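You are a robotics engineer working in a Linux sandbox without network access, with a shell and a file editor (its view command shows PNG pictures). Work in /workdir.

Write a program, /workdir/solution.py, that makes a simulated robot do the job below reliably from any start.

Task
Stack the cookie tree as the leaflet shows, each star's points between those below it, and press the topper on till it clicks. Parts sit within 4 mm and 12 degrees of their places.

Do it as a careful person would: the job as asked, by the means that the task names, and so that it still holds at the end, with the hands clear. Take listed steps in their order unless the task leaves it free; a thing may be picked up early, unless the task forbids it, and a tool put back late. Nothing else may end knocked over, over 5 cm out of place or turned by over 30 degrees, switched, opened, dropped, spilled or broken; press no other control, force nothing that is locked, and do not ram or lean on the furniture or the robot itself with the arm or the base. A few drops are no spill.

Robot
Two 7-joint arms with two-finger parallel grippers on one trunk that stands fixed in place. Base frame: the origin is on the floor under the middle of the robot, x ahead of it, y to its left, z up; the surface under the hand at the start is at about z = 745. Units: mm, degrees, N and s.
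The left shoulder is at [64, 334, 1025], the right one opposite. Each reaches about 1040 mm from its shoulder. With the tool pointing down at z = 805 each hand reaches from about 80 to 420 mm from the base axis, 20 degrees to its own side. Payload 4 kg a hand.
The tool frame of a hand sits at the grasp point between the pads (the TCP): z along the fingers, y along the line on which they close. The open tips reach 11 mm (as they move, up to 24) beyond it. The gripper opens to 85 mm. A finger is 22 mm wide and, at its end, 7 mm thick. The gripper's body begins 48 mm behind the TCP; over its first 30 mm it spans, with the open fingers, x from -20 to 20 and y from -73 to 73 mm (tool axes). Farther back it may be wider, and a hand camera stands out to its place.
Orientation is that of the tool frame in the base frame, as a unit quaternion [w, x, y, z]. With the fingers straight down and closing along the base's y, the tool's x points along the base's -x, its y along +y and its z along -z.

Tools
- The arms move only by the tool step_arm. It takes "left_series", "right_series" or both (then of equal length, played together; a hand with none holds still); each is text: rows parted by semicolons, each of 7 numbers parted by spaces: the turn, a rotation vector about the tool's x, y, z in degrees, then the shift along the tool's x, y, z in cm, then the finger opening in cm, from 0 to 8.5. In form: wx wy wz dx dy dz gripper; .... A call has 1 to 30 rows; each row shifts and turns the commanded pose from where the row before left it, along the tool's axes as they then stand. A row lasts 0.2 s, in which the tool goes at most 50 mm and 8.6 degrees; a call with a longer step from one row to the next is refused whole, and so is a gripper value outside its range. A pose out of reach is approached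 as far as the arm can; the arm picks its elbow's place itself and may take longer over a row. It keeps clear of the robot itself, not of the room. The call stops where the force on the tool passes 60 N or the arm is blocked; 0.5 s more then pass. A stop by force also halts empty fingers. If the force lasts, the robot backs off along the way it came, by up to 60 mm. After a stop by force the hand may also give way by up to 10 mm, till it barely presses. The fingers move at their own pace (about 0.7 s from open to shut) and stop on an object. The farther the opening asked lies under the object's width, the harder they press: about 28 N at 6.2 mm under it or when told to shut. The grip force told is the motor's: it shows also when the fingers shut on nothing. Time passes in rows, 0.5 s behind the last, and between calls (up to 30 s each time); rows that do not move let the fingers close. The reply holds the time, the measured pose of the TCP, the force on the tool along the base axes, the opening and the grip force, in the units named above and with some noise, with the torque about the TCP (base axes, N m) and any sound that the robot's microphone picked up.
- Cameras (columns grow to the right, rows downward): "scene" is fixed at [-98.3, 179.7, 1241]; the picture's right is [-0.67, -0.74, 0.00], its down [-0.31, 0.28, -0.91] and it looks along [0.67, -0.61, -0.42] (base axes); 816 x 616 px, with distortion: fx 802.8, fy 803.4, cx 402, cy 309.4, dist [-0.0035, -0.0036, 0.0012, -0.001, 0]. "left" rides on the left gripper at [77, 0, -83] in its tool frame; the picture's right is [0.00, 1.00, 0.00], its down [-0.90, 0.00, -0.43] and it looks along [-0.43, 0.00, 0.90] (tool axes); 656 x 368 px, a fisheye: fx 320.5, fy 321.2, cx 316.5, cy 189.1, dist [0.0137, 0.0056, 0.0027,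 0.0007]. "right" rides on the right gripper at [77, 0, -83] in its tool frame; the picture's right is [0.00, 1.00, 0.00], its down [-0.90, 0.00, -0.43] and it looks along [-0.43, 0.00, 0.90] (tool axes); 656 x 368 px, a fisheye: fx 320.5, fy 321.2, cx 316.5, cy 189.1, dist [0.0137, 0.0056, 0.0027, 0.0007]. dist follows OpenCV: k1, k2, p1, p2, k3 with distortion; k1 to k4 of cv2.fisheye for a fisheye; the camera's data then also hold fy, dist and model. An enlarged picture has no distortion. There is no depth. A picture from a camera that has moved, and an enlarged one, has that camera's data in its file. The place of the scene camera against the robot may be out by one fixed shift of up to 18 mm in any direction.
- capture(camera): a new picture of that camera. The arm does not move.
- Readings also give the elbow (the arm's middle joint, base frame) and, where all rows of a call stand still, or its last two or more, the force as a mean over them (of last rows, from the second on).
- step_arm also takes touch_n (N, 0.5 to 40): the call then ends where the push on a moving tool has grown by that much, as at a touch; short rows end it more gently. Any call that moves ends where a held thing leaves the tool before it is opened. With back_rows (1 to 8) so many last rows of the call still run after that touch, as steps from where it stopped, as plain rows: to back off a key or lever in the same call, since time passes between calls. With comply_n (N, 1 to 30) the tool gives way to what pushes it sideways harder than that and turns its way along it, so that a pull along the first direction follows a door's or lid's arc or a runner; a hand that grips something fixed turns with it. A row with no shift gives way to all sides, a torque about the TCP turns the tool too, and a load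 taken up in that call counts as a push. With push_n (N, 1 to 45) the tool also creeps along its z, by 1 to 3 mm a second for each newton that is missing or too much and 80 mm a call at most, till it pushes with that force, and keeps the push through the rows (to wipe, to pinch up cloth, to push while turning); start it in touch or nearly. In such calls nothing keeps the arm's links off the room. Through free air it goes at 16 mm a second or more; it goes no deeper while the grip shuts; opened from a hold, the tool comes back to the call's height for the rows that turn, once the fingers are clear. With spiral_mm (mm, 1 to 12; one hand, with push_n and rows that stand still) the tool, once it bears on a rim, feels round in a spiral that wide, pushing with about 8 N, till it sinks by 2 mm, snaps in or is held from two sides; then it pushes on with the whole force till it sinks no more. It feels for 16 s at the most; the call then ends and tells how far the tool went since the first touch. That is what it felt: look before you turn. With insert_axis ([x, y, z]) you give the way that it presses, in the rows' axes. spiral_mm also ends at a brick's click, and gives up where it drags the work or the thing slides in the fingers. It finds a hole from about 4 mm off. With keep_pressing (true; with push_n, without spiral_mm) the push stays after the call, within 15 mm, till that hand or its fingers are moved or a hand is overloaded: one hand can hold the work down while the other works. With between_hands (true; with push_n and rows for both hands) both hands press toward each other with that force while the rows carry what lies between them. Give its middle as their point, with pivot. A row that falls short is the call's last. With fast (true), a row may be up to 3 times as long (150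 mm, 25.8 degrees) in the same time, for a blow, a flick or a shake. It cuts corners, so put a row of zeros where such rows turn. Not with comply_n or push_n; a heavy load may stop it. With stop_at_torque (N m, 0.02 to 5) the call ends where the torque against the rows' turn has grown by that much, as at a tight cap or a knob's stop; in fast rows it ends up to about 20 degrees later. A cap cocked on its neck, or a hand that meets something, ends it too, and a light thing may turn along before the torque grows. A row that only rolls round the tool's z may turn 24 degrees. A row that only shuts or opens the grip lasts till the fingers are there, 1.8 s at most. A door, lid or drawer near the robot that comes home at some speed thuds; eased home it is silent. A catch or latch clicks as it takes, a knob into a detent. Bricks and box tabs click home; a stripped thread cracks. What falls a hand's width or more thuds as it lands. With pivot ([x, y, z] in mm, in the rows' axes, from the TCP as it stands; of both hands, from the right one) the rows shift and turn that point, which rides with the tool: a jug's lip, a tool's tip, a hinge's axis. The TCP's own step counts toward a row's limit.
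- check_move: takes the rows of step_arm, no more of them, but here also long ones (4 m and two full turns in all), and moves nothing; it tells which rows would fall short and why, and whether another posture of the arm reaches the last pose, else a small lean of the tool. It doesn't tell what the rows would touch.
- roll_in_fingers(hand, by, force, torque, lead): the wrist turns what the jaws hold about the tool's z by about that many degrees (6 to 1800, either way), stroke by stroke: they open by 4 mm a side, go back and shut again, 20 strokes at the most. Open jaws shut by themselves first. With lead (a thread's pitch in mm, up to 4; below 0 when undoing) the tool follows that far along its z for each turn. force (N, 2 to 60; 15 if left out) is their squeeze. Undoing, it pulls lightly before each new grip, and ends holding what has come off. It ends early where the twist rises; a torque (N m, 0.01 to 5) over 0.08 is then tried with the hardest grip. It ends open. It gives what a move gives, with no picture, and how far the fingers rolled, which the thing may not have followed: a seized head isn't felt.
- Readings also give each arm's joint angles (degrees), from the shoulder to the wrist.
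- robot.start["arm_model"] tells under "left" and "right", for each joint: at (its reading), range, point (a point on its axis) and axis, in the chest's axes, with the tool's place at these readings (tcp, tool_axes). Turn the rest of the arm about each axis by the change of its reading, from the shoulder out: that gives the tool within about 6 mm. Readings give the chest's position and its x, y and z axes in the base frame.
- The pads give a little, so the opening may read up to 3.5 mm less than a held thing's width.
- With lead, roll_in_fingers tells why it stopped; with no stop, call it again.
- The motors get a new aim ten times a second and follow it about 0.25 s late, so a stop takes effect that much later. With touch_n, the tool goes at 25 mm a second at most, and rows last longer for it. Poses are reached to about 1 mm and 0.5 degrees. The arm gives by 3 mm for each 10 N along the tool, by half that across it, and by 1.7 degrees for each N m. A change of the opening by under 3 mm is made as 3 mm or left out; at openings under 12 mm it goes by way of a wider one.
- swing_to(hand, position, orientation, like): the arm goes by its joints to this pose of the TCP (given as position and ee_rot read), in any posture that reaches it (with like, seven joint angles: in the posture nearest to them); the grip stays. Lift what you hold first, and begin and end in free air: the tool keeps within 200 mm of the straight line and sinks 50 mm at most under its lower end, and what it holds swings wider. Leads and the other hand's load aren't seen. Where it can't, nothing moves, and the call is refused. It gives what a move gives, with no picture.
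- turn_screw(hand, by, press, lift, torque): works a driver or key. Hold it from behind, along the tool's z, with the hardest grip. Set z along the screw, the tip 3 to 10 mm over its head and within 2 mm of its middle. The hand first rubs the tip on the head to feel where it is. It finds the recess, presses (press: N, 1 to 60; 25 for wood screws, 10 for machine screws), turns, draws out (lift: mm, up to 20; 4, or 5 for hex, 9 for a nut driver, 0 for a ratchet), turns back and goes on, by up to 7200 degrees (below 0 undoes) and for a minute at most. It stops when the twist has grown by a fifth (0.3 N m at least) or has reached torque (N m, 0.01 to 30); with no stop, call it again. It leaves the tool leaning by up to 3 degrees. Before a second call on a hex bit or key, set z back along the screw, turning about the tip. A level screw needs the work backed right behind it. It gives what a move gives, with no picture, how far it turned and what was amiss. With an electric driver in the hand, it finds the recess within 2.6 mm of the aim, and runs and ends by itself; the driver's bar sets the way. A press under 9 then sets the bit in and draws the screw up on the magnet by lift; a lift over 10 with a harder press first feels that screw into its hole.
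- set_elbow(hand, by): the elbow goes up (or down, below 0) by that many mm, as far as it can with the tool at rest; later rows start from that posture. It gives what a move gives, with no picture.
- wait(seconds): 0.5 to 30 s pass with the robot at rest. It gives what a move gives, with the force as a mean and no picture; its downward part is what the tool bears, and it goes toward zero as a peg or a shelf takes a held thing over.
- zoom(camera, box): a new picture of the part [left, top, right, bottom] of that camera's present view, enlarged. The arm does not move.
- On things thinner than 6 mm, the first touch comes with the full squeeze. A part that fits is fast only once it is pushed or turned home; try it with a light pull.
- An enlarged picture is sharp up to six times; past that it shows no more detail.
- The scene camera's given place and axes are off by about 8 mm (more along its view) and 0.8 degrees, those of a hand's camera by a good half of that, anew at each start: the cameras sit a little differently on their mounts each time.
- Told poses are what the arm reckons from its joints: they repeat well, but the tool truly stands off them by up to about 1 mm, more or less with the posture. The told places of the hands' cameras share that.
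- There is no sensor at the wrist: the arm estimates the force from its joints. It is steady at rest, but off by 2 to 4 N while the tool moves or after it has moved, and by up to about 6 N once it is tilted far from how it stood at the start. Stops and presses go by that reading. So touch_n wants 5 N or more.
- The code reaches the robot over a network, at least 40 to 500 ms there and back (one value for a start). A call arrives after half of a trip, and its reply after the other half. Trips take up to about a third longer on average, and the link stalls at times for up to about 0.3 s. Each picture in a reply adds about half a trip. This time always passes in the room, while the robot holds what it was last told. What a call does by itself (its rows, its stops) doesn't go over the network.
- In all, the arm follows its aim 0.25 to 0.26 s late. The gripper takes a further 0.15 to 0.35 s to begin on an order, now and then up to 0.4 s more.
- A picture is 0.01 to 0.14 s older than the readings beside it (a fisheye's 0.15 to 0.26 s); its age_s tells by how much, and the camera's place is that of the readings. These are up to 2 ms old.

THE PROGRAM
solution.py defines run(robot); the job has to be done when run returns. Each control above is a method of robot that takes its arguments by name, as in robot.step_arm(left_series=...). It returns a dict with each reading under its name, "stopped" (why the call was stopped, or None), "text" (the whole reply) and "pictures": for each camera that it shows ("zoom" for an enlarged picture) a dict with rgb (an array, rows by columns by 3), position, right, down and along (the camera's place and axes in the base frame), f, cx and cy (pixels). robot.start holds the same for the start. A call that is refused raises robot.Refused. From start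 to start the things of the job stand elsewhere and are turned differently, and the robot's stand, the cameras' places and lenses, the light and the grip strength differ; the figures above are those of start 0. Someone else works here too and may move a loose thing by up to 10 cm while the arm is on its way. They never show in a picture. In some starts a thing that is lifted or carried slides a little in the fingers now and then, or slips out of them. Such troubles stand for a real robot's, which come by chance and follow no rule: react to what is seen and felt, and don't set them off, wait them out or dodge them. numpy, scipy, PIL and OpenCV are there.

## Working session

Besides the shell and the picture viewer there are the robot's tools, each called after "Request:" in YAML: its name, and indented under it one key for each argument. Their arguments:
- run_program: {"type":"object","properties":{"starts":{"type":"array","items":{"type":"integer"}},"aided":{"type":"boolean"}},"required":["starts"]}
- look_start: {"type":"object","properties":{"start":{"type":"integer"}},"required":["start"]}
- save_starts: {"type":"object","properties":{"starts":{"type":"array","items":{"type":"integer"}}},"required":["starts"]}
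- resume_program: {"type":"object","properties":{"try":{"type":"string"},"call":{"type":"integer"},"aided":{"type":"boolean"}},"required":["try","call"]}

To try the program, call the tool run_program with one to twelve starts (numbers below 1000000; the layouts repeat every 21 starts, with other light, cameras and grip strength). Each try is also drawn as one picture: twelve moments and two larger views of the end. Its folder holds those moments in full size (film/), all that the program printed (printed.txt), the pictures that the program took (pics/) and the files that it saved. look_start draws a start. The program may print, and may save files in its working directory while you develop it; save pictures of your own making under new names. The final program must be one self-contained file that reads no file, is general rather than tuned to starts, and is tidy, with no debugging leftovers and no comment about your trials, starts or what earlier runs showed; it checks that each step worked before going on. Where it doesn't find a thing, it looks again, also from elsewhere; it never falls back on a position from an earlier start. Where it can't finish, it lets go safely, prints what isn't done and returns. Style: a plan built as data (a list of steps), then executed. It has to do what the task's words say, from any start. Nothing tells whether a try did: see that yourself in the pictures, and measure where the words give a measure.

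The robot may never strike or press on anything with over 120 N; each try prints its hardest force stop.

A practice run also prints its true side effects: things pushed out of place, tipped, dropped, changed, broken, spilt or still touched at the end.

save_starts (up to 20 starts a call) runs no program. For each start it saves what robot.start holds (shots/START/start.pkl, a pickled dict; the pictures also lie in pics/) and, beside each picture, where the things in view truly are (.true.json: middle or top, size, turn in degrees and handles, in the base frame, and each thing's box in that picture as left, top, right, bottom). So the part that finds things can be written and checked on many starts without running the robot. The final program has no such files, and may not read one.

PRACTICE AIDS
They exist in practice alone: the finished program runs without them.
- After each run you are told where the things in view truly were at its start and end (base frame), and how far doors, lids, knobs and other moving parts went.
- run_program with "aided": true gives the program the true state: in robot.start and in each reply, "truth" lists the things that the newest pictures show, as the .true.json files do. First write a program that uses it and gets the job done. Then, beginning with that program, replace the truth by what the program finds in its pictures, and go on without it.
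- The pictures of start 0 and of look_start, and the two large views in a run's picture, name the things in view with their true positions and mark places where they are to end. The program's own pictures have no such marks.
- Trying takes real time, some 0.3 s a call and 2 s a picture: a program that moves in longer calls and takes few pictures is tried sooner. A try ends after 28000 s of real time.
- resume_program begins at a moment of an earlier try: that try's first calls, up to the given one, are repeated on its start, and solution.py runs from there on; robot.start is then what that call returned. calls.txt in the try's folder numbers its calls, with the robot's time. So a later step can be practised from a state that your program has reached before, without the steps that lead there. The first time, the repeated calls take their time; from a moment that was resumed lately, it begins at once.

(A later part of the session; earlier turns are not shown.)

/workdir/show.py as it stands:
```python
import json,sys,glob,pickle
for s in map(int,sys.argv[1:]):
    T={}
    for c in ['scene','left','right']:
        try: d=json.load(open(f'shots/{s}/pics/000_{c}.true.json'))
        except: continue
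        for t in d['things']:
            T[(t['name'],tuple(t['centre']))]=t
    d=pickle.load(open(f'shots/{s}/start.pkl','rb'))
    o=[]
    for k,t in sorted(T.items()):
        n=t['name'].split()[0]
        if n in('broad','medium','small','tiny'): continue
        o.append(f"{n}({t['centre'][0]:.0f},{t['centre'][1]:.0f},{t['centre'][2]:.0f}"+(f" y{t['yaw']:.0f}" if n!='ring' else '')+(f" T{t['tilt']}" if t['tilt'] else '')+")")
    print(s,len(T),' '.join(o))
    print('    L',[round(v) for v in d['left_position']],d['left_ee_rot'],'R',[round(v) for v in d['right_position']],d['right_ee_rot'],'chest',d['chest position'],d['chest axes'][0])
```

```bash
cd /workdir && cat dev/e5.py && cat dev/e6.py && cat dev/e7.py && cat dev/sheet.py && python3 show.py $(seq 0 20)
```

```text
def run(robot):
    L=Arm(robot,'left'); R=Arm(robot,'right')
    L.go([L.p[0],L.p[1],max(L.p[2],1060)],quiet=True)
    L.go([350,330,1100],tool_R(0,0),quiet=True)
    out=[]
    for p,az,tilt in (([370,-790,1020],0,0),([580,-760,1040],0,18),([610,-450,1040],10,15),([590,-110,1040],35,15),([380,-120,1020],50,0),([370,-450,1020],5,0)):
        R.go(p,tool_R(az,tilt))
        r=robot.capture(camera='right'); out.append((R.last['right_position'],R.last['right_ee_rot'],R.q,r['truth']))
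        robot.zoom(camera='right',box=[136,0,496,280])
    pickle.dump(out,open('truth.pkl','wb'))
import sys
def ext(w): return 24-(57.15-np.sqrt(57.15**2-(w/2-5.1)**2))*13/13.9
def run(robot):
    so=sys.stdout; sys.stdout=open('log.txt','w')
    try: run2(robot)
    finally: sys.stdout.close(); sys.stdout=so
def run2(robot):
    L=Arm(robot,'left'); R=Arm(robot,'right')
    L.go([350,300,1150],tool_R(0,0),quiet=True)
    T=truth(robot)
    get=lambda n:[t for t in T if t['name'].startswith(n)]
    D=np.array(get('marble')[0]['centre']); D[2]=919
    mints=sorted(get('ring'),key=lambda t:t['centre'][0])
    up=np.array([0,0,1.])
    def tell(n):
        r=robot.capture(camera='scene'); print('   T',[(t['name'][:5],t['centre'],t['yaw'],t['tilt']) for t in r['truth'] if t['name'][:4] in n])
    def snd(r): print('   S',{k:v for k,v in r.items() if not k.startswith(('left','right','chest','truth','text','pict','time')) and v})
    def pick(bot,az,tilt,width,lead,inset=6,lift=1.5):
        Rt=tool_R(az,tilt); f=np.array([np.cos(np.radians(az)),np.sin(np.radians(az)),0])
        corner=bot-f*(lead+inset)+up*lift
        tcp=corner-Rt@[11,0,ext(width)]
        held=Rt.T@(bot-tcp)
        R.grip=min(85,width+16)/10
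        R.go([R.p[0],R.p[1],980],quiet=True)
        R.go([tcp[0],tcp[1],980],Rt,quiet=True)
        R.go(tcp+up*10,Rt,quiet=True)
        R.go(tcp,Rt,touch_n=6,quiet=True)
        R.fingers(max(0,width-8))
        R.go([tcp[0],tcp[1],980],Rt,quiet=True)
        return held
    def star(n,Rr):
        t=get(n)[0]; c=np.array(t['centre']); c[2]=761
        rad=np.degrees(np.arctan2(c[1]+334,c[0]-64))
        return pick(c,rad+10+(t['yaw']+30-rad-10)%60,20,Rr+2.6,Rr*.866-1)
    def mint(t):
        c=np.array(t['centre']); c[2]-=6
        rad=np.degrees(np.arctan2(c[1]+334,c[0]-64))
        return pick(c,rad+(15 if np.hypot(c[0]-64,c[1]+334)>520 else 60),38,25,0,5)
    def topper():
        t=get('gold')[0]; c=np.array(t['centre']); c[2]=755
        return pick(c,t['yaw']%180,0,10,0,11,24)
    if D[0]==621:
        held=topper(); Rp=tool_R(90,0); at=lambda z:np.array([D[0],D[1],z])-Rp@held
        zoom_at(robot,R,R.p+R.R@held+up*15,30)
        R.go(at(950),Rp); R.go(at(923),Rp); zoom_at(robot,R,D+up*8,30)
        snd(R.go(at(900),Rp,mm=3,touch_n=5)); zoom_at(robot,R,D,30); tell(['gold','marb'])
        for n in (10,16,22,28):
            r=R.take(robot.step_arm(right_series=';'.join([f'0 0 0 0 0 0 {R.grip}']*6),push_n=n)); print(n,(R.p+R.R@held).round(1),R.F,r['stopped']); snd(r); tell(['gold','marb'])
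        zoom_at(robot,R,D,30)
        snd(R.go(R.p+up*3,Rp,mm=1,touch_n=5)); tell(['gold','marb'])
        R.fingers(40); R.go(R.p+up*60,Rp); tell(['gold','marb'])
        R.go([600,-450,1050],tool_R(10,15)); 
        for P in ([800,-545,800],[830,-350,810]): zoom_at(robot,R,np.array(P),60)
    elif D[0]==549:
        for n,Rr,h,xy in (('giant',62.5,200,(400,-100)),('large',55,60,(380,-700)),('broad',47.5,200,(400,-850)),('tiny',26,200,(340,-200))):
            held=star(n,Rr); Rp=tool_R(50,20); R.go(np.array([*xy,980]),Rp,quiet=True); R.go(np.array([*xy,745+h])-Rp@held,Rp,quiet=True); snd(R.fingers(85)); robot.wait(seconds=1.5); tell([n[:4]])
        for t,h,xy in zip([m for m in mints if m['tilt']==0],(200,200,60),((330,-600),(720,-420),(330,-750))):
            held=mint(t); Rp=tool_R(50,38); R.go(np.array([*xy,980]),Rp,quiet=True); R.go(np.array([*xy,745+h])-Rp@held,Rp,quiet=True); snd(R.fingers(45)); robot.wait(seconds=1.5); tell(['ring'])
        held=topper(); Rp=tool_R(50,0); R.go([450,-560,980],Rp,quiet=True); snd(R.fingers(45)); robot.wait(seconds=1.5); tell(['gold'])
    else:
        for held,tilt,seat in ((lambda:star('giant',62.5),20,767),(lambda:mint(mints[1]),38,778)):
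            held=held()
            for off in ((1.5,0),(0,1.5),(-2.2,0),(0,-2.2),(3,0),(0,0)):
                r=robot.capture(camera='scene'); D=np.array([t for t in r['truth'] if 'marble' in t['name']][0]['centre'])
                Rp=tool_R(20,tilt); at=lambda z:np.array([D[0]+off[0],D[1]+off[1],z])-Rp@held
                print('off',off,D)
                R.go(at(950),Rp,quiet=True); R.go(at(923),Rp,quiet=True)
                r=R.go(at(905),Rp,mm=4,touch_n=8); tell(['marb','gian'])
                if not r['stopped']: r=R.go(at(seat+8),Rp,mm=5,touch_n=8); tell(['marb','gian'])
                zoom_at(robot,R,R.p+R.R@held,40)
                if off!=(0,0): R.go(at(950),Rp,mm=10,quiet=True)
            R.fingers(85 if tilt==20 else 40); R.go(R.p-Rp[:,2]*60,Rp,quiet=True)
import sys
def ext(w): return 24-(57.15-np.sqrt(57.15**2-(w/2-5.1)**2))*13/13.9
def run(robot):
    so=sys.stdout; sys.stdout=open('log.txt','w')
    try: run2(robot)
    finally: sys.stdout.close(); sys.stdout=so
def run2(robot):
    L=Arm(robot,'left'); R=Arm(robot,'right'); lx=L.p[0]
    L.go([350,300,1150],tool_R(0,0),quiet=True)
    up=np.array([0,0,1.])
    def get(n):
        r=robot.capture(camera='scene'); return [t for t in r['truth'] if n in t['name']][0],[t for t in r['truth'] if 'marble' in t['name']][0]
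    def trial(name,tilt,width,back,daz,lift,tests):
      for off in tests:
        t,m=get(name); D=np.array(m['centre']); bot=np.array(t['centre']); bot[2]=761
        az=(t['yaw']+daz)%60+(0 if name!='large' else 0)
        if az<25 and name=='giant': az+=60
        Rt=tool_R(az,tilt); f=np.array([np.cos(np.radians(az)),np.sin(np.radians(az)),0])
        tcp=bot-f*back+up*lift-Rt@[11,0,ext(width)]
        held=Rt.T@(bot-tcp)
        R.grip=min(85,width+16)/10
        R.go([R.p[0],R.p[1],980],quiet=True); R.go([tcp[0],tcp[1],980],Rt,quiet=True)
        R.go(tcp+up*10,Rt,quiet=True); R.go(tcp,Rt,touch_n=6,quiet=True)
        r=R.fingers(0); t,m=get(name); print(name,tilt,back,'gripped',t['centre'],t['yaw'],t['tilt'])
        R.go([tcp[0],tcp[1],980],Rt,quiet=True)
        Rp=tool_R(20,tilt); o=Rp[:,1]*off[1]+np.cross(Rp[:,1],up)*off[0]
        at=lambda z:np.array([D[0],D[1],z])+o-Rp@held
        R.go(at(950),Rp,quiet=True); R.go(at(923),Rp,quiet=True); F0=np.array(R.F)
        for z in ((916,912) if off[1]>5 else (905,800)):
            r=R.go(at(z),Rp,mm=4,touch_n=8,quiet=True); t,m=get(name)
            print('   off',off,'z',z,(R.p+R.R@held)[2].round(1),'dF',(R.F-F0).round(1),bool(r['stopped']),'tilt',t['tilt'],'stand',m['centre'][:2],m['tilt'])
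            if t['tilt']>5: break
        R.go(at(960),Rp,mm=6,quiet=True)
        R.go([tcp[0],tcp[1],980],Rt,quiet=True); R.go(tcp+up*2,Rt,quiet=True); R.fingers(min(85,width+16))
    tests=[(0,9),(2.5,0),(0,2.5),(-2.5,0)]
    if lx==452.3:
        trial('giant',22,60,37,30,1.0,tests)
        trial('giant',20,65,59,30,1.0,tests[:1])
    else:
        trial('large',22,53,35,30,-2.5,tests[:2])
        trial('large',34,72,8,0,-3.5,tests[:2])
        trial('giant',34,78,3,0,0.5,tests[:2])
import sys,cv2,numpy as np,glob
def sheet(files,out,cols=4,w=480,h=None):
    h=h or w
    ims=[]
    for f in files:
        im=cv2.imread(f) if isinstance(f,str) else f
        s=min(w/im.shape[1],h/im.shape[0]); im=cv2.resize(im,None,fx=s,fy=s,interpolation=cv2.INTER_AREA if s<1 else cv2.INTER_CUBIC)
        c=np.zeros((h,w,3),np.uint8); c[:im.shape[0],:im.shape[1]]=im[:h,:w]
        if isinstance(f,str): cv2.putText(c,f.split('/')[-1][:-4],(4,14),0,.5,(255,255,0))
        ims.append(c)
    while len(ims)%cols: ims.append(np.zeros((h,w,3),np.uint8))
    cv2.imwrite(out,np.vstack([np.hstack(ims[i:i+cols]) for i in range(0,len(ims),cols)]))
if __name__=='__main__':
    sheet(sys.argv[4:],sys.argv[1],int(sys.argv[2]),int(sys.argv[3]))
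0 15 giant(572,-190,766 y-90) gold(532,-790,781 y-90) large(572,-680,766 y-77) marble(621,-436,832 y2) pale(627,-195,753 y-90) ring(379,-664,751) ring(448,-482,751) ring(472,-24,751) ring(514,-390,751) ring(554,-862,751) ring(798,-780,751)
    L [452, -83, 1099] [0.0, 0.0, 1.0, 0.0] R [363, -482, 1084] [-0.001, 0.001, 1.0, 0.0] chest [0.1, -0.0, 1024.7] [1.0, -0.0002, 0.0]
1 16 dark(578,-712,753 y-79) giant(572,-190,766 y-90) gold(495,-864,781 y50) large(525,-727,766 y-66) marble(506,-446,832 y-177) pale(627,-195,753 y-90) ring(488,-13,751) ring(541,-619,761) ring(647,-392,751) ring(663,-336,758 T40) ring(712,-376,751) ring(720,-463,751)
    L [374, -43, 1041] [0.0, -0.001, 1.0, 0.0] R [405, -563, 1088] [0.0, 0.0, 1.0, 0.0] chest [-0.1, -0.0, 1024.7] [1.0, -0.0002, 0.0]
2 16 dark(541,-676,753 y-90) giant(576,-191,766 y-90) gold(438,-803,781 y-77) large(486,-681,766 y-77) marble(588,-424,832 y-88) pale(631,-196,753 y-90) ring(393,-224,751) ring(451,-479,751) ring(470,-383,751) ring(648,-805,761) ring(707,-475,751) ring(794,-22,751)
    L [453, -75, 1047] [-0.001, 0.001, 1.0, 0.0] R [362, -512, 999] [0.0, -0.001, 1.0, 0.0] chest [0.0, -0.1, 1024.7] [1.0, -0.0002, 0.0]
3 16 dark(627,-675,753 y-90) giant(572,-190,766 y-90) gold(522,-785,781 y-172) large(572,-680,766 y-77) marble(549,-434,832 y-96) pale(627,-195,753 y-90) ring(396,-404,751) ring(399,-556,751) ring(449,-242,751) ring(488,-16,751) ring(622,-817,757 T37) ring(664,-503,751)
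    L [454, -72, 1049] [0.0, 0.001, 1.0, 0.0] R [436, -451, 1084] [0.001, 0.0, 1.0, -0.001] chest [0.1, -0.2, 1024.9] [1.0, 0.0, 0.0]
4 15 giant(572,-240,766 y-90) gold(522,-874,781 y-89) large(561,-764,766 y-76) marble(562,-495,832 y-98) pale(627,-245,753 y-90) ring(442,-134,751) ring(448,-532,751) ring(450,-346,751) ring(546,-135,761) ring(723,-429,751) ring(792,-751,751)
    L [454, -73, 1076] [0.0, 0.0, 1.0, 0.0] R [440, -491, 1098] [0.0, 0.0, 1.0, 0.0] chest [-0.1, -0.1, 1024.8] [1.0, -0.0002, 0.0]
5 16 dark(613,-681,753 y-90) giant(532,-173,766 y-101) gold(518,-796,781 y-90) large(558,-686,766 y-77) marble(623,-434,832 y-91) pale(585,-188,753 y-101) ring(375,-451,751) ring(442,-831,751) ring(509,-29,758 T54) ring(515,-490,751) ring(555,-565,761) ring(754,-861,751)
    L [376, -6, 1043] [0.0, 0.0, 1.0, -0.001] R [444, -633, 993] [0.0, 0.0, 1.0, 0.0] chest [-0.1, 0.0, 1024.8] [1.0, -0.0002, 0.0]
6 15 giant(572,-190,766 y-90) gold(532,-790,781 y-90) large(572,-680,766 y-77) marble(677,-444,832 y176) pale(627,-195,753 y-90) ring(389,-396,751) ring(452,-467,751) ring(533,-860,751) ring(545,-392,751) ring(670,-829,751) ring(732,-36,751)
    L [374, -33, 1004] [0.0, 0.0, 1.0, 0.0] R [213, -780, 1029] [0.0, 0.0, 1.0, 0.001] chest [0.1, -0.0, 1024.7] [1.0, -0.0002, 0.0]
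7 15 giant(552,-294,766 y-91) gold(455,-918,781 y139) large(532,-820,766 y-88) marble(550,-533,832 y-92) pale(607,-300,753 y-91) ring(428,-622,751) ring(531,-704,761) ring(675,-696,756 T31) ring(688,-580,751) ring(692,-494,751) ring(768,-126,751)
    L [374, -38, 990] [0.0, 0.001, 1.0, 0.0] R [448, -483, 1098] [0.0, -0.001, 1.0, 0.0] chest [-0.1, -0.1, 1024.9] [1.0, -0.0002, 0.0]
8 15 giant(511,-245,766 y-93) gold(532,-890,781 y-90) large(572,-780,766 y-77) marble(620,-531,832 y-102) pale(566,-252,753 y-93) ring(433,-474,751) ring(449,-562,751) ring(454,-785,751) ring(505,-514,751) ring(739,-489,751) ring(762,-251,751)
    L [375, -32, 1041] [0.0, 0.0, 1.0, 0.0] R [434, -480, 1082] [0.0, 0.0, 1.0, 0.0] chest [0.0, 0.1, 1024.8] [1.0, 0.0, 0.0]
9 16 dark(627,-725,753 y-90) giant(478,-217,766 y-72) gold(532,-840,781 y-90) large(572,-730,766 y-77) marble(563,-485,832 y-89) pale(532,-205,753 y-72) ring(390,-566,751) ring(418,-494,751) ring(456,-80,758 T46) ring(555,-936,751) ring(701,-453,751) ring(718,-583,757 T38)
    L [373, -46, 1021] [0.0, 0.0, 1.0, 0.0] R [448, -604, 1032] [-0.001, 0.0, 1.0, 0.001] chest [-0.1, -0.2, 1024.4] [1.0, -0.0002, 0.0]
10 16 dark(627,-675,753 y-90) giant(499,-138,766 y-92) gold(532,-790,781 y-90) large(572,-680,766 y-77) marble(540,-427,832 y-82) pale(554,-145,753 y-92) ring(373,-693,751) ring(405,-352,751) ring(519,-883,751) ring(682,-387,751) ring(855,-654,751) ring(860,-125,751)
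    L [374, -39, 1037] [0.0, 0.0, 1.0, 0.0] R [349, -494, 1053] [-0.001, 0.001, 1.0, 0.0] chest [0.3, -0.1, 1024.9] [1.0, -0.0002, 0.0]
11 16 dark(618,-669,753 y-94) giant(572,-190,766 y-90) gold(516,-778,781 y-94) large(563,-671,766 y-81) marble(579,-421,832 y-85) pale(627,-195,753 y-90) ring(342,-452,751) ring(425,-314,751) ring(499,-14,751) ring(542,-864,751) ring(736,-428,751) ring(812,-731,751)
    L [375, -26, 1036] [-0.001, 0.0, 1.0, 0.001] R [477, -582, 1006] [0.0, 0.0, 1.0, 0.0] chest [0.0, -0.1, 1024.8] [1.0, 0.0, 0.0]
12 16 dark(627,-675,753 y-90) giant(572,-190,766 y-90) gold(532,-790,781 y-90) large(572,-680,766 y-77) marble(568,-430,832 y-84) pale(627,-195,753 y-90) ring(460,-622,751) ring(509,-10,751) ring(612,-817,757 T39) ring(645,5,751) ring(689,-391,751) ring(696,-493,751)
    L [451, -88, 1030] [0.0, 0.0, 1.0, 0.0] R [394, -491, 1078] [0.0, 0.0, 1.0, 0.0] chest [-0.1, 0.1, 1024.7] [1.0, -0.0002, 0.0]
13 15 giant(572,-190,766 y-90) gold(532,-790,781 y-90) large(572,-680,766 y-77) marble(587,-437,832 y-98) pale(627,-195,753 y-90) ring(362,-723,751) ring(426,-459,751) ring(452,-687,751) ring(465,-236,751) ring(572,-847,751) ring(862,-164,751)
    L [540, -67, 1071] [0.0, -0.001, 1.0, 0.001] R [426, -461, 1092] [0.0, -0.001, 1.0, 0.0] chest [-0.1, -0.0, 1024.6] [1.0, 0.0, 0.0]
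14 15 giant(569,-217,766 y-92) gold(408,-865,781 y-95) large(457,-758,766 y-82) marble(649,-472,832 y-174) pale(624,-224,753 y-92) ring(373,-371,751) ring(404,-507,751) ring(486,-873,761) ring(569,-112,761) ring(679,-629,751) ring(733,-74,757 T90)
    L [543, -9, 1067] [0.001, 0.001, 1.0, -0.001] R [432, -456, 1094] [0.001, 0.001, 1.0, -0.001] chest [0.1, 0.0, 1024.7] [1.0, 0.0, 0.0]
15 16 dark(591,-709,753 y-82) giant(576,-176,766 y-90) gold(522,-841,781 y-22) large(537,-721,766 y-69) marble(579,-422,832 y-94) pale(631,-181,753 y-90) ring(400,-375,751) ring(472,-407,751) ring(528,-299,761) ring(708,-516,751) ring(737,-454,751) ring(741,-793,757 T38)
    L [533, -105, 992] [0.0, -0.001, 1.0, 0.0] R [440, -539, 1098] [0.0, 0.001, 1.0, -0.001] chest [-0.1, 0.0, 1024.9] [1.0, -0.0002, 0.0]
16 16 dark(627,-725,753 y-90) giant(565,-253,766 y-89) gold(554,-833,781 y-123) large(572,-730,766 y-77) marble(585,-487,832 y-95) pale(620,-256,753 y-89) ring(367,-370,751) ring(386,-550,751) ring(443,-420,751) ring(449,-839,751) ring(523,-165,761) ring(610,-52,751)
    L [374, -36, 1041] [0.0, 0.001, 1.0, 0.0] R [512, -552, 992] [0.0, 0.0, 1.0, 0.0] chest [-0.0, -0.1, 1024.8] [1.0, -0.0002, 0.0]
17 16 dark(624,-654,753 y-90) giant(530,-139,766 y-98) gold(528,-768,781 y-90) large(569,-658,766 y-77) marble(408,-392,832 y-178) pale(584,-151,753 y-98) ring(590,-444,751) ring(598,1,757 T90) ring(638,-373,751) ring(727,-344,751) ring(768,-142,751) ring(794,-737,751)
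    L [375, -24, 1032] [0.0, 0.001, 1.0, 0.0] R [465, -598, 1079] [0.0, 0.0, 1.0, 0.0] chest [0.1, -0.0, 1024.8] [1.0, -0.0002, 0.0]
18 15 giant(622,-190,766 y-90) gold(583,-835,781 y-88) large(619,-724,766 y-75) marble(608,-440,832 y-92) pale(677,-195,753 y-90) ring(423,-630,751) ring(445,-221,751) ring(475,-402,751) ring(499,-270,751) ring(744,-472,751) ring(776,-416,751)
    L [542, -30, 1091] [0.0, 0.0, 1.0, 0.0] R [263, -377, 1094] [0.0, 0.0, 1.0, 0.0] chest [-0.0, -0.1, 1024.8] [1.0, 0.0, 0.0]
19 16 dark(627,-675,753 y-90) giant(551,-186,766 y-91) gold(532,-790,781 y-90) large(572,-680,766 y-77) marble(615,-433,832 y-83) pale(606,-192,753 y-91) ring(415,-577,751) ring(445,-523,751) ring(471,-326,757 T44) ring(612,4,751) ring(738,-808,761) ring(835,-710,751)
    L [373, -48, 1019] [0.0, 0.0, 1.0, 0.0] R [425, -582, 1071] [0.0, 0.0, 1.0, 0.0] chest [0.0, -0.2, 1024.9] [1.0, 0.0, 0.0]
20 16 dark(617,-715,753 y-94) giant(572,-190,766 y-90) gold(504,-811,781 y13) large(562,-716,766 y-81) marble(550,-427,832 y-92) pale(627,-195,753 y-90) ring(352,-600,751) ring(374,-445,751) ring(419,-362,751) ring(445,-266,751) ring(690,-389,751) ring(778,-723,751)
    L [452, -85, 1045] [0.0, 0.0, 1.0, 0.0] R [499, -563, 1023] [0.0, 0.0, 1.0, 0.0] chest [-0.0, 0.0, 1024.8] [1.0, -0.0002, 0.0]
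```

View /workdir/start0/pics/000_scene.png

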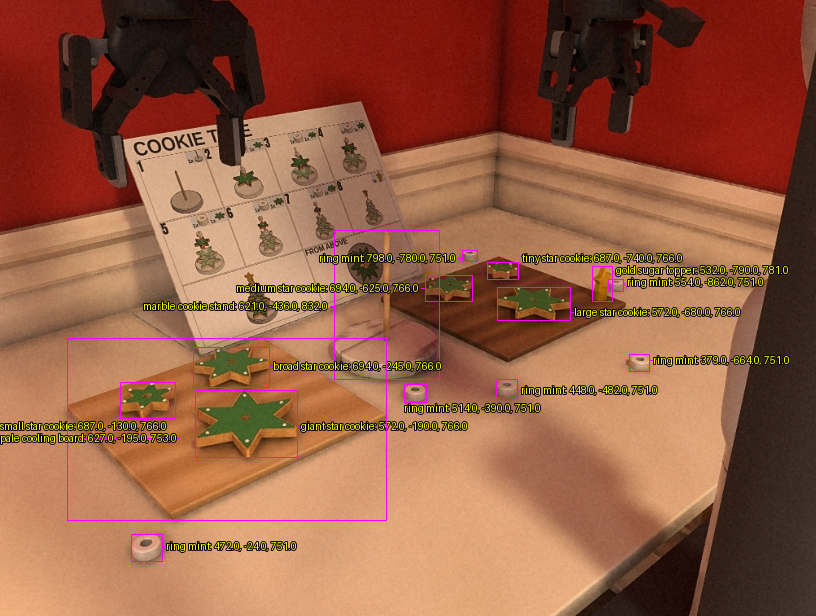

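```bash
cd /workdir && ls runs/008_start1/pics runs/007_start0 | head -60; python3 dev/sheet.py pics/a.png 3 656 $(ls runs/008_start14/pics/*right.png | tail -6); python3 -c "
import cv2
im=cv2.imread('pics/a.png'); print(im.shape)
import numpy as np
cv2.imwrite('pics/a.png',np.vstack([im[:368],im[656:656+368]]))"
```

```text
runs/007_start0:
calls.txt
film
film.png
pics
printed.txt
solution.py

runs/008_start1/pics:
000_left.json
000_left.png
000_right.json
000_right.png
000_scene.json
000_scene.png
005_right.json
005_right.png
006_zoom.json
006_zoom.png
008_right.json
008_right.png
009_zoom.json
009_zoom.png
012_right.json
012_right.png
013_zoom.json
013_zoom.png
015_right.json
015_right.png
016_zoom.json
016_zoom.png
019_right.json
019_right.png
020_zoom.json
020_zoom.png
022_right.json
022_right.png
023_zoom.json
023_zoom.png
(1312, 1968, 3)
```

View /workdir/pics/a.png

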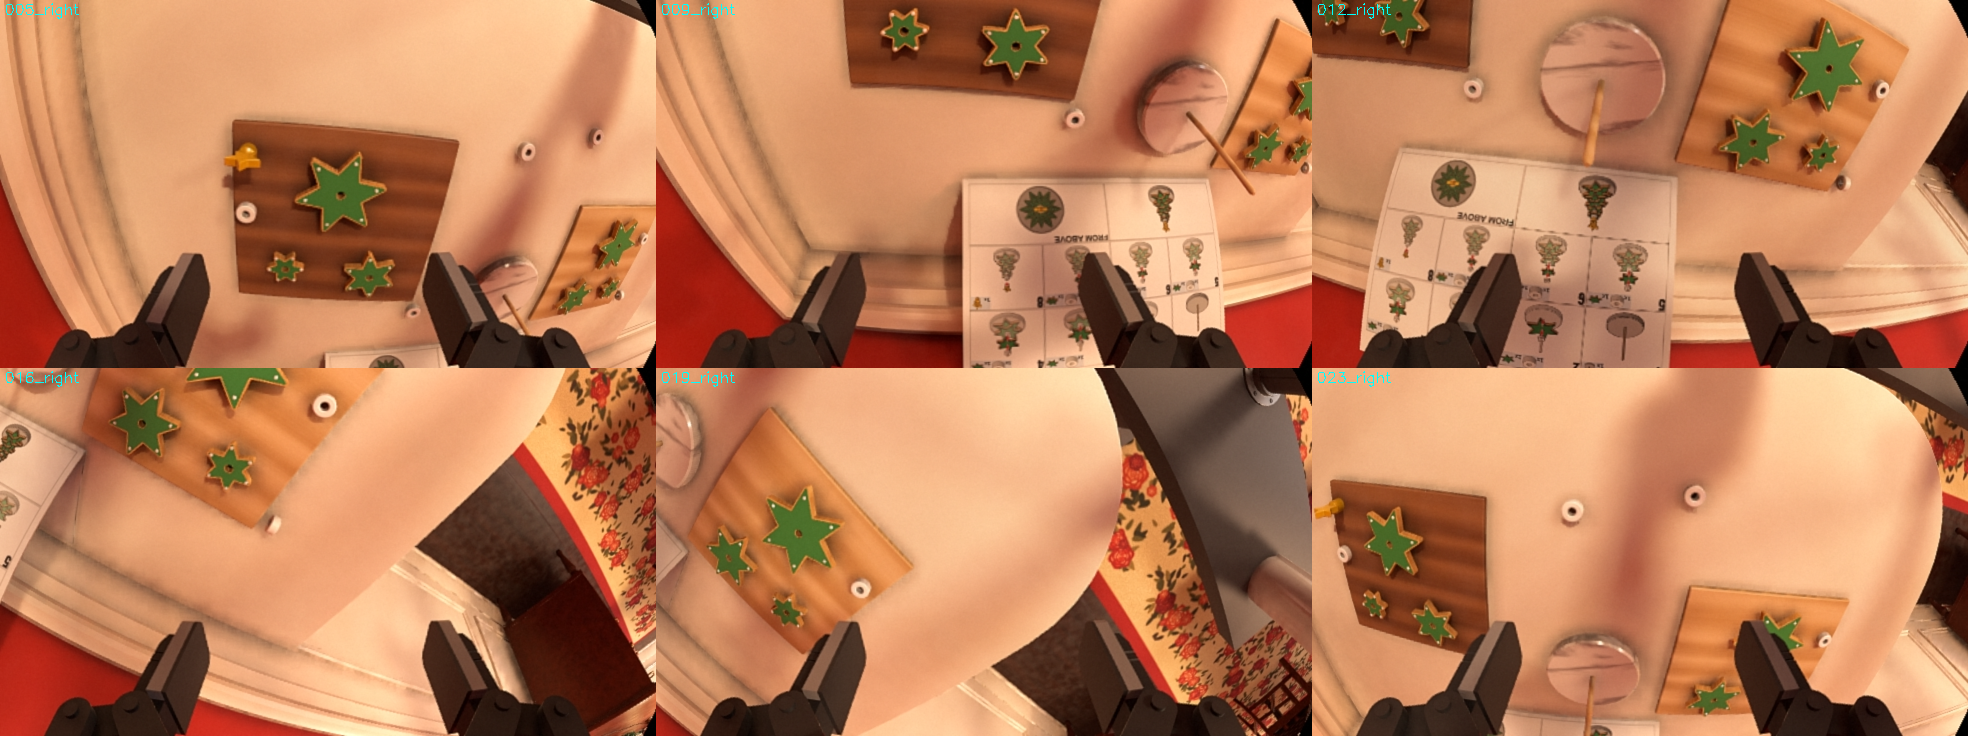

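```bash
cd /workdir && python3 dev/sheet.py pics/b.png 6 330 $(ls runs/007_start0/pics/*zoom.png | head -36); cat runs/007_start0/pics/$(ls runs/007_start0/pics | grep zoom.json | head -1)
```

```text
{"position": [492.8, -324.5, 905.2], "right": [-0.8617, 0.5074, -0.0002], "down": [0.3528, 0.5994, 0.7184], "along": [0.3646, 0.6191, -0.6956], "f": 864.2, "cx": 329.6, "cy": 283.8, "age_s": 0.239}
```

View /workdir/pics/b.png

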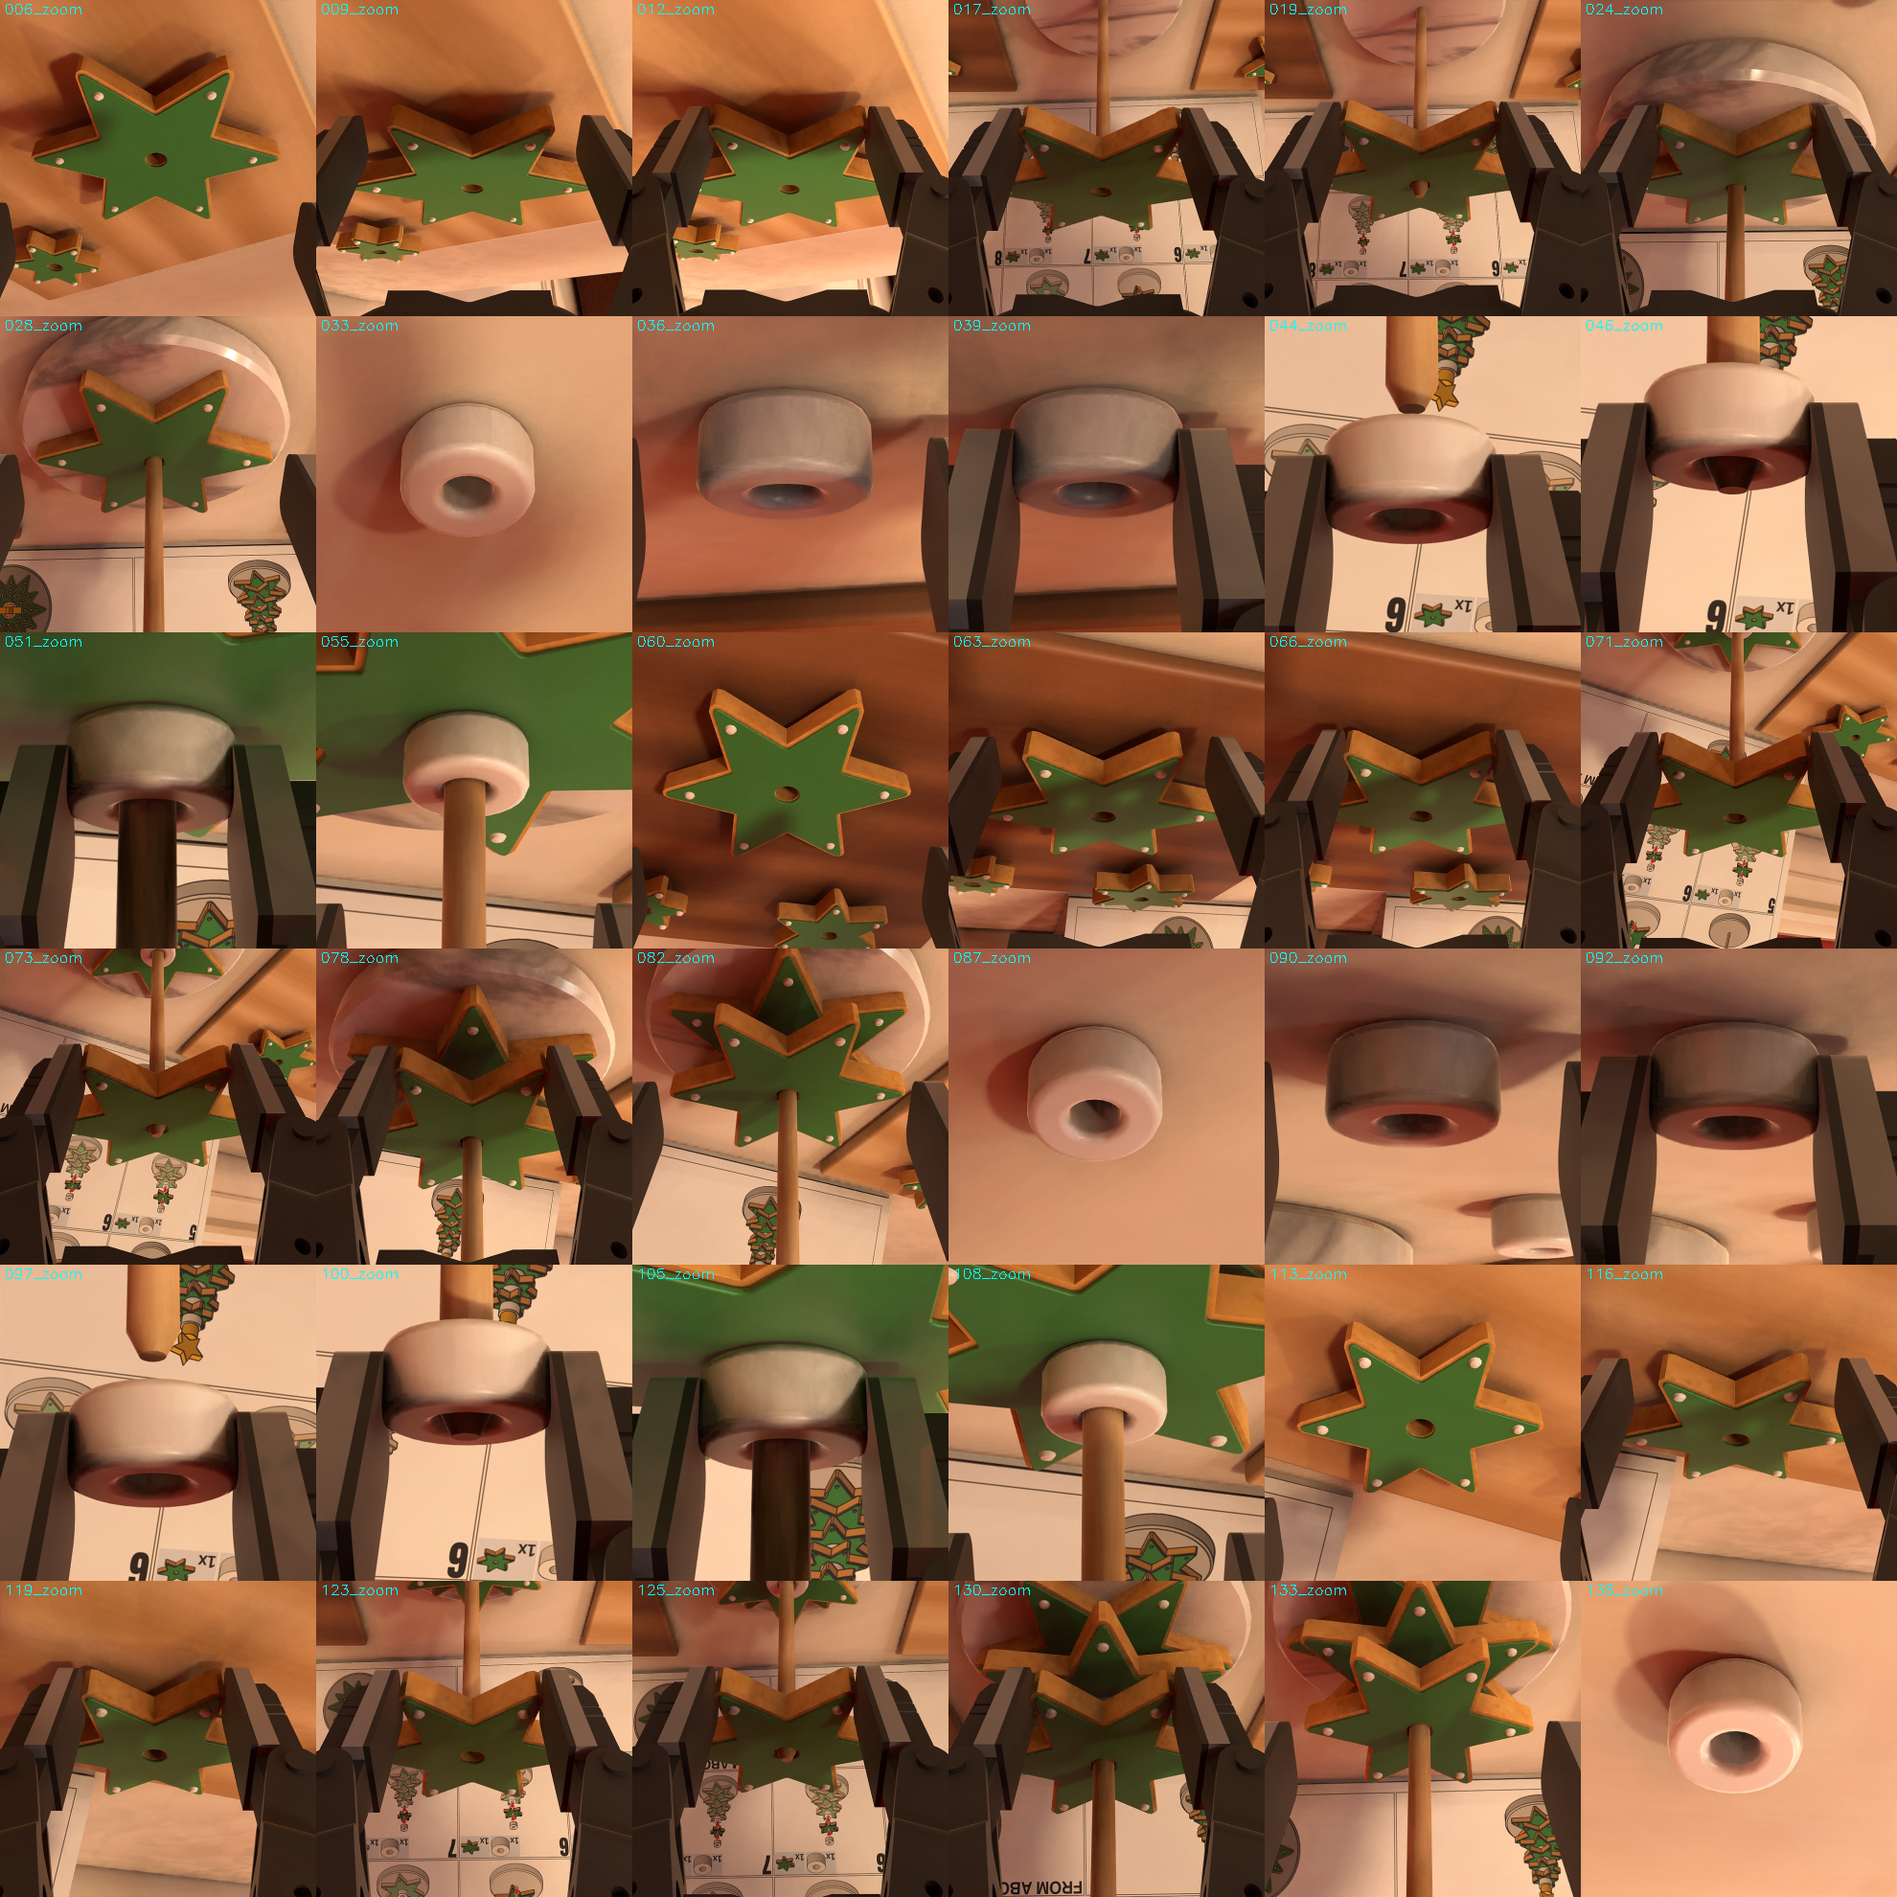

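```bash
cd /workdir && ls runs/006_start0/pics/*zoom.png runs/009_start0/pics/*zoom.png | xargs -n1 basename | tr '\n' ' '; python3 dev/sheet.py pics/b.png 5 390 $(ls runs/006_start0/pics/*zoom.png | tail -9) $(ls runs/009_start0/pics/*zoom.png | head -4); cat runs/010_start0/log.txt | cut -c1-170; sed -n 1,8p runs/010_start0/calls.txt | cut -c1-200
```

```text
004_zoom.png 006_zoom.png 009_zoom.png 011_zoom.png 013_zoom.png 016_zoom.png 019_zoom.png 023_zoom.png 026_zoom.png 030_zoom.png 033_zoom.png 036_zoom.png 038_zoom.png 042_zoom.png 010_zoom.png 014_zoom.png 016_zoom.png 026_zoom.png 033_zoom.png 034_zoom.png fingers 0 56.7 22.9 None 13.5
giant 22 37 gripped [572.0, -190.0, 767.0] -90.0 0
   off (0, 9) z 916 918.9 dF [-0.3  0.9  3.7] False tilt 3 stand [621.0, -436.0] 0
   off (0, 9) z 912 911.4 dF [-0.4  1.7  4.7] False tilt 15 stand [621.0, -436.0] 0
fingers 76 76.3 0.1 None 28.0
fingers 0 53.9 25.0 None 35.3
giant 22 37 gripped [572.0, -190.0, 767.0] -90.0 0
   off (2.5, 0) z 905 907.4 dF [0.1 1.6 3.2] False tilt 21 stand [621.0, -436.0] 0
fingers 76 76.3 0.1 None 49.0
fingers 0 53.3 26.0 None 56.4
giant 22 37 gripped [572.0, -189.0, 767.0] -91.0 0
   off (0, 2.5) z 905 905.0 dF [-0.6 -2.3  1.8] False tilt 0 stand [621.0, -436.0] 0
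   off (0, 2.5) z 800 801.5 dF [-1.5 -6.3  2.6] False tilt 1 stand [621.0, -436.0] 0
fingers 76 76.0 0.0 None 80.4
fingers 0 51.5 27.2 None 87.6
giant 22 37 gripped [572.0, -189.0, 767.0] -91.0 0
   off (-2.5, 0) z 905 905.4 dF [ 3.  -0.4  1.7] False tilt 1 stand [621.0, -434.0] 0
   off (-2.5, 0) z 800 802.0 dF [4.4 0.7 2.2] False tilt 1 stand [621.0, -434.0] 0
fingers 76 76.3 0.0 None 111.5
fingers 0 54.2 27.9 None 118.9
giant 20 59 gripped [570.0, -189.0, 767.0] -91.0 0
   off (0, 9) z 916 916.8 dF [1.4 0.6 2.4] False tilt 4 stand [619.0, -434.0] 0
   off (0, 9) z 912 911.5 dF [-0.4 -0.7  2.1] False tilt 9 stand [619.0, -434.0] 0
fingers 81 81.2 0.0 None 133.5
1 3.4 s step_arm
2 3.5 s capture
3 4.8 s step_arm
4 8.3 s step_arm
5 10.7 s step_arm
6 11.8 s step_arm
7 13.5 s step_arm
8 13.7 s capture
```

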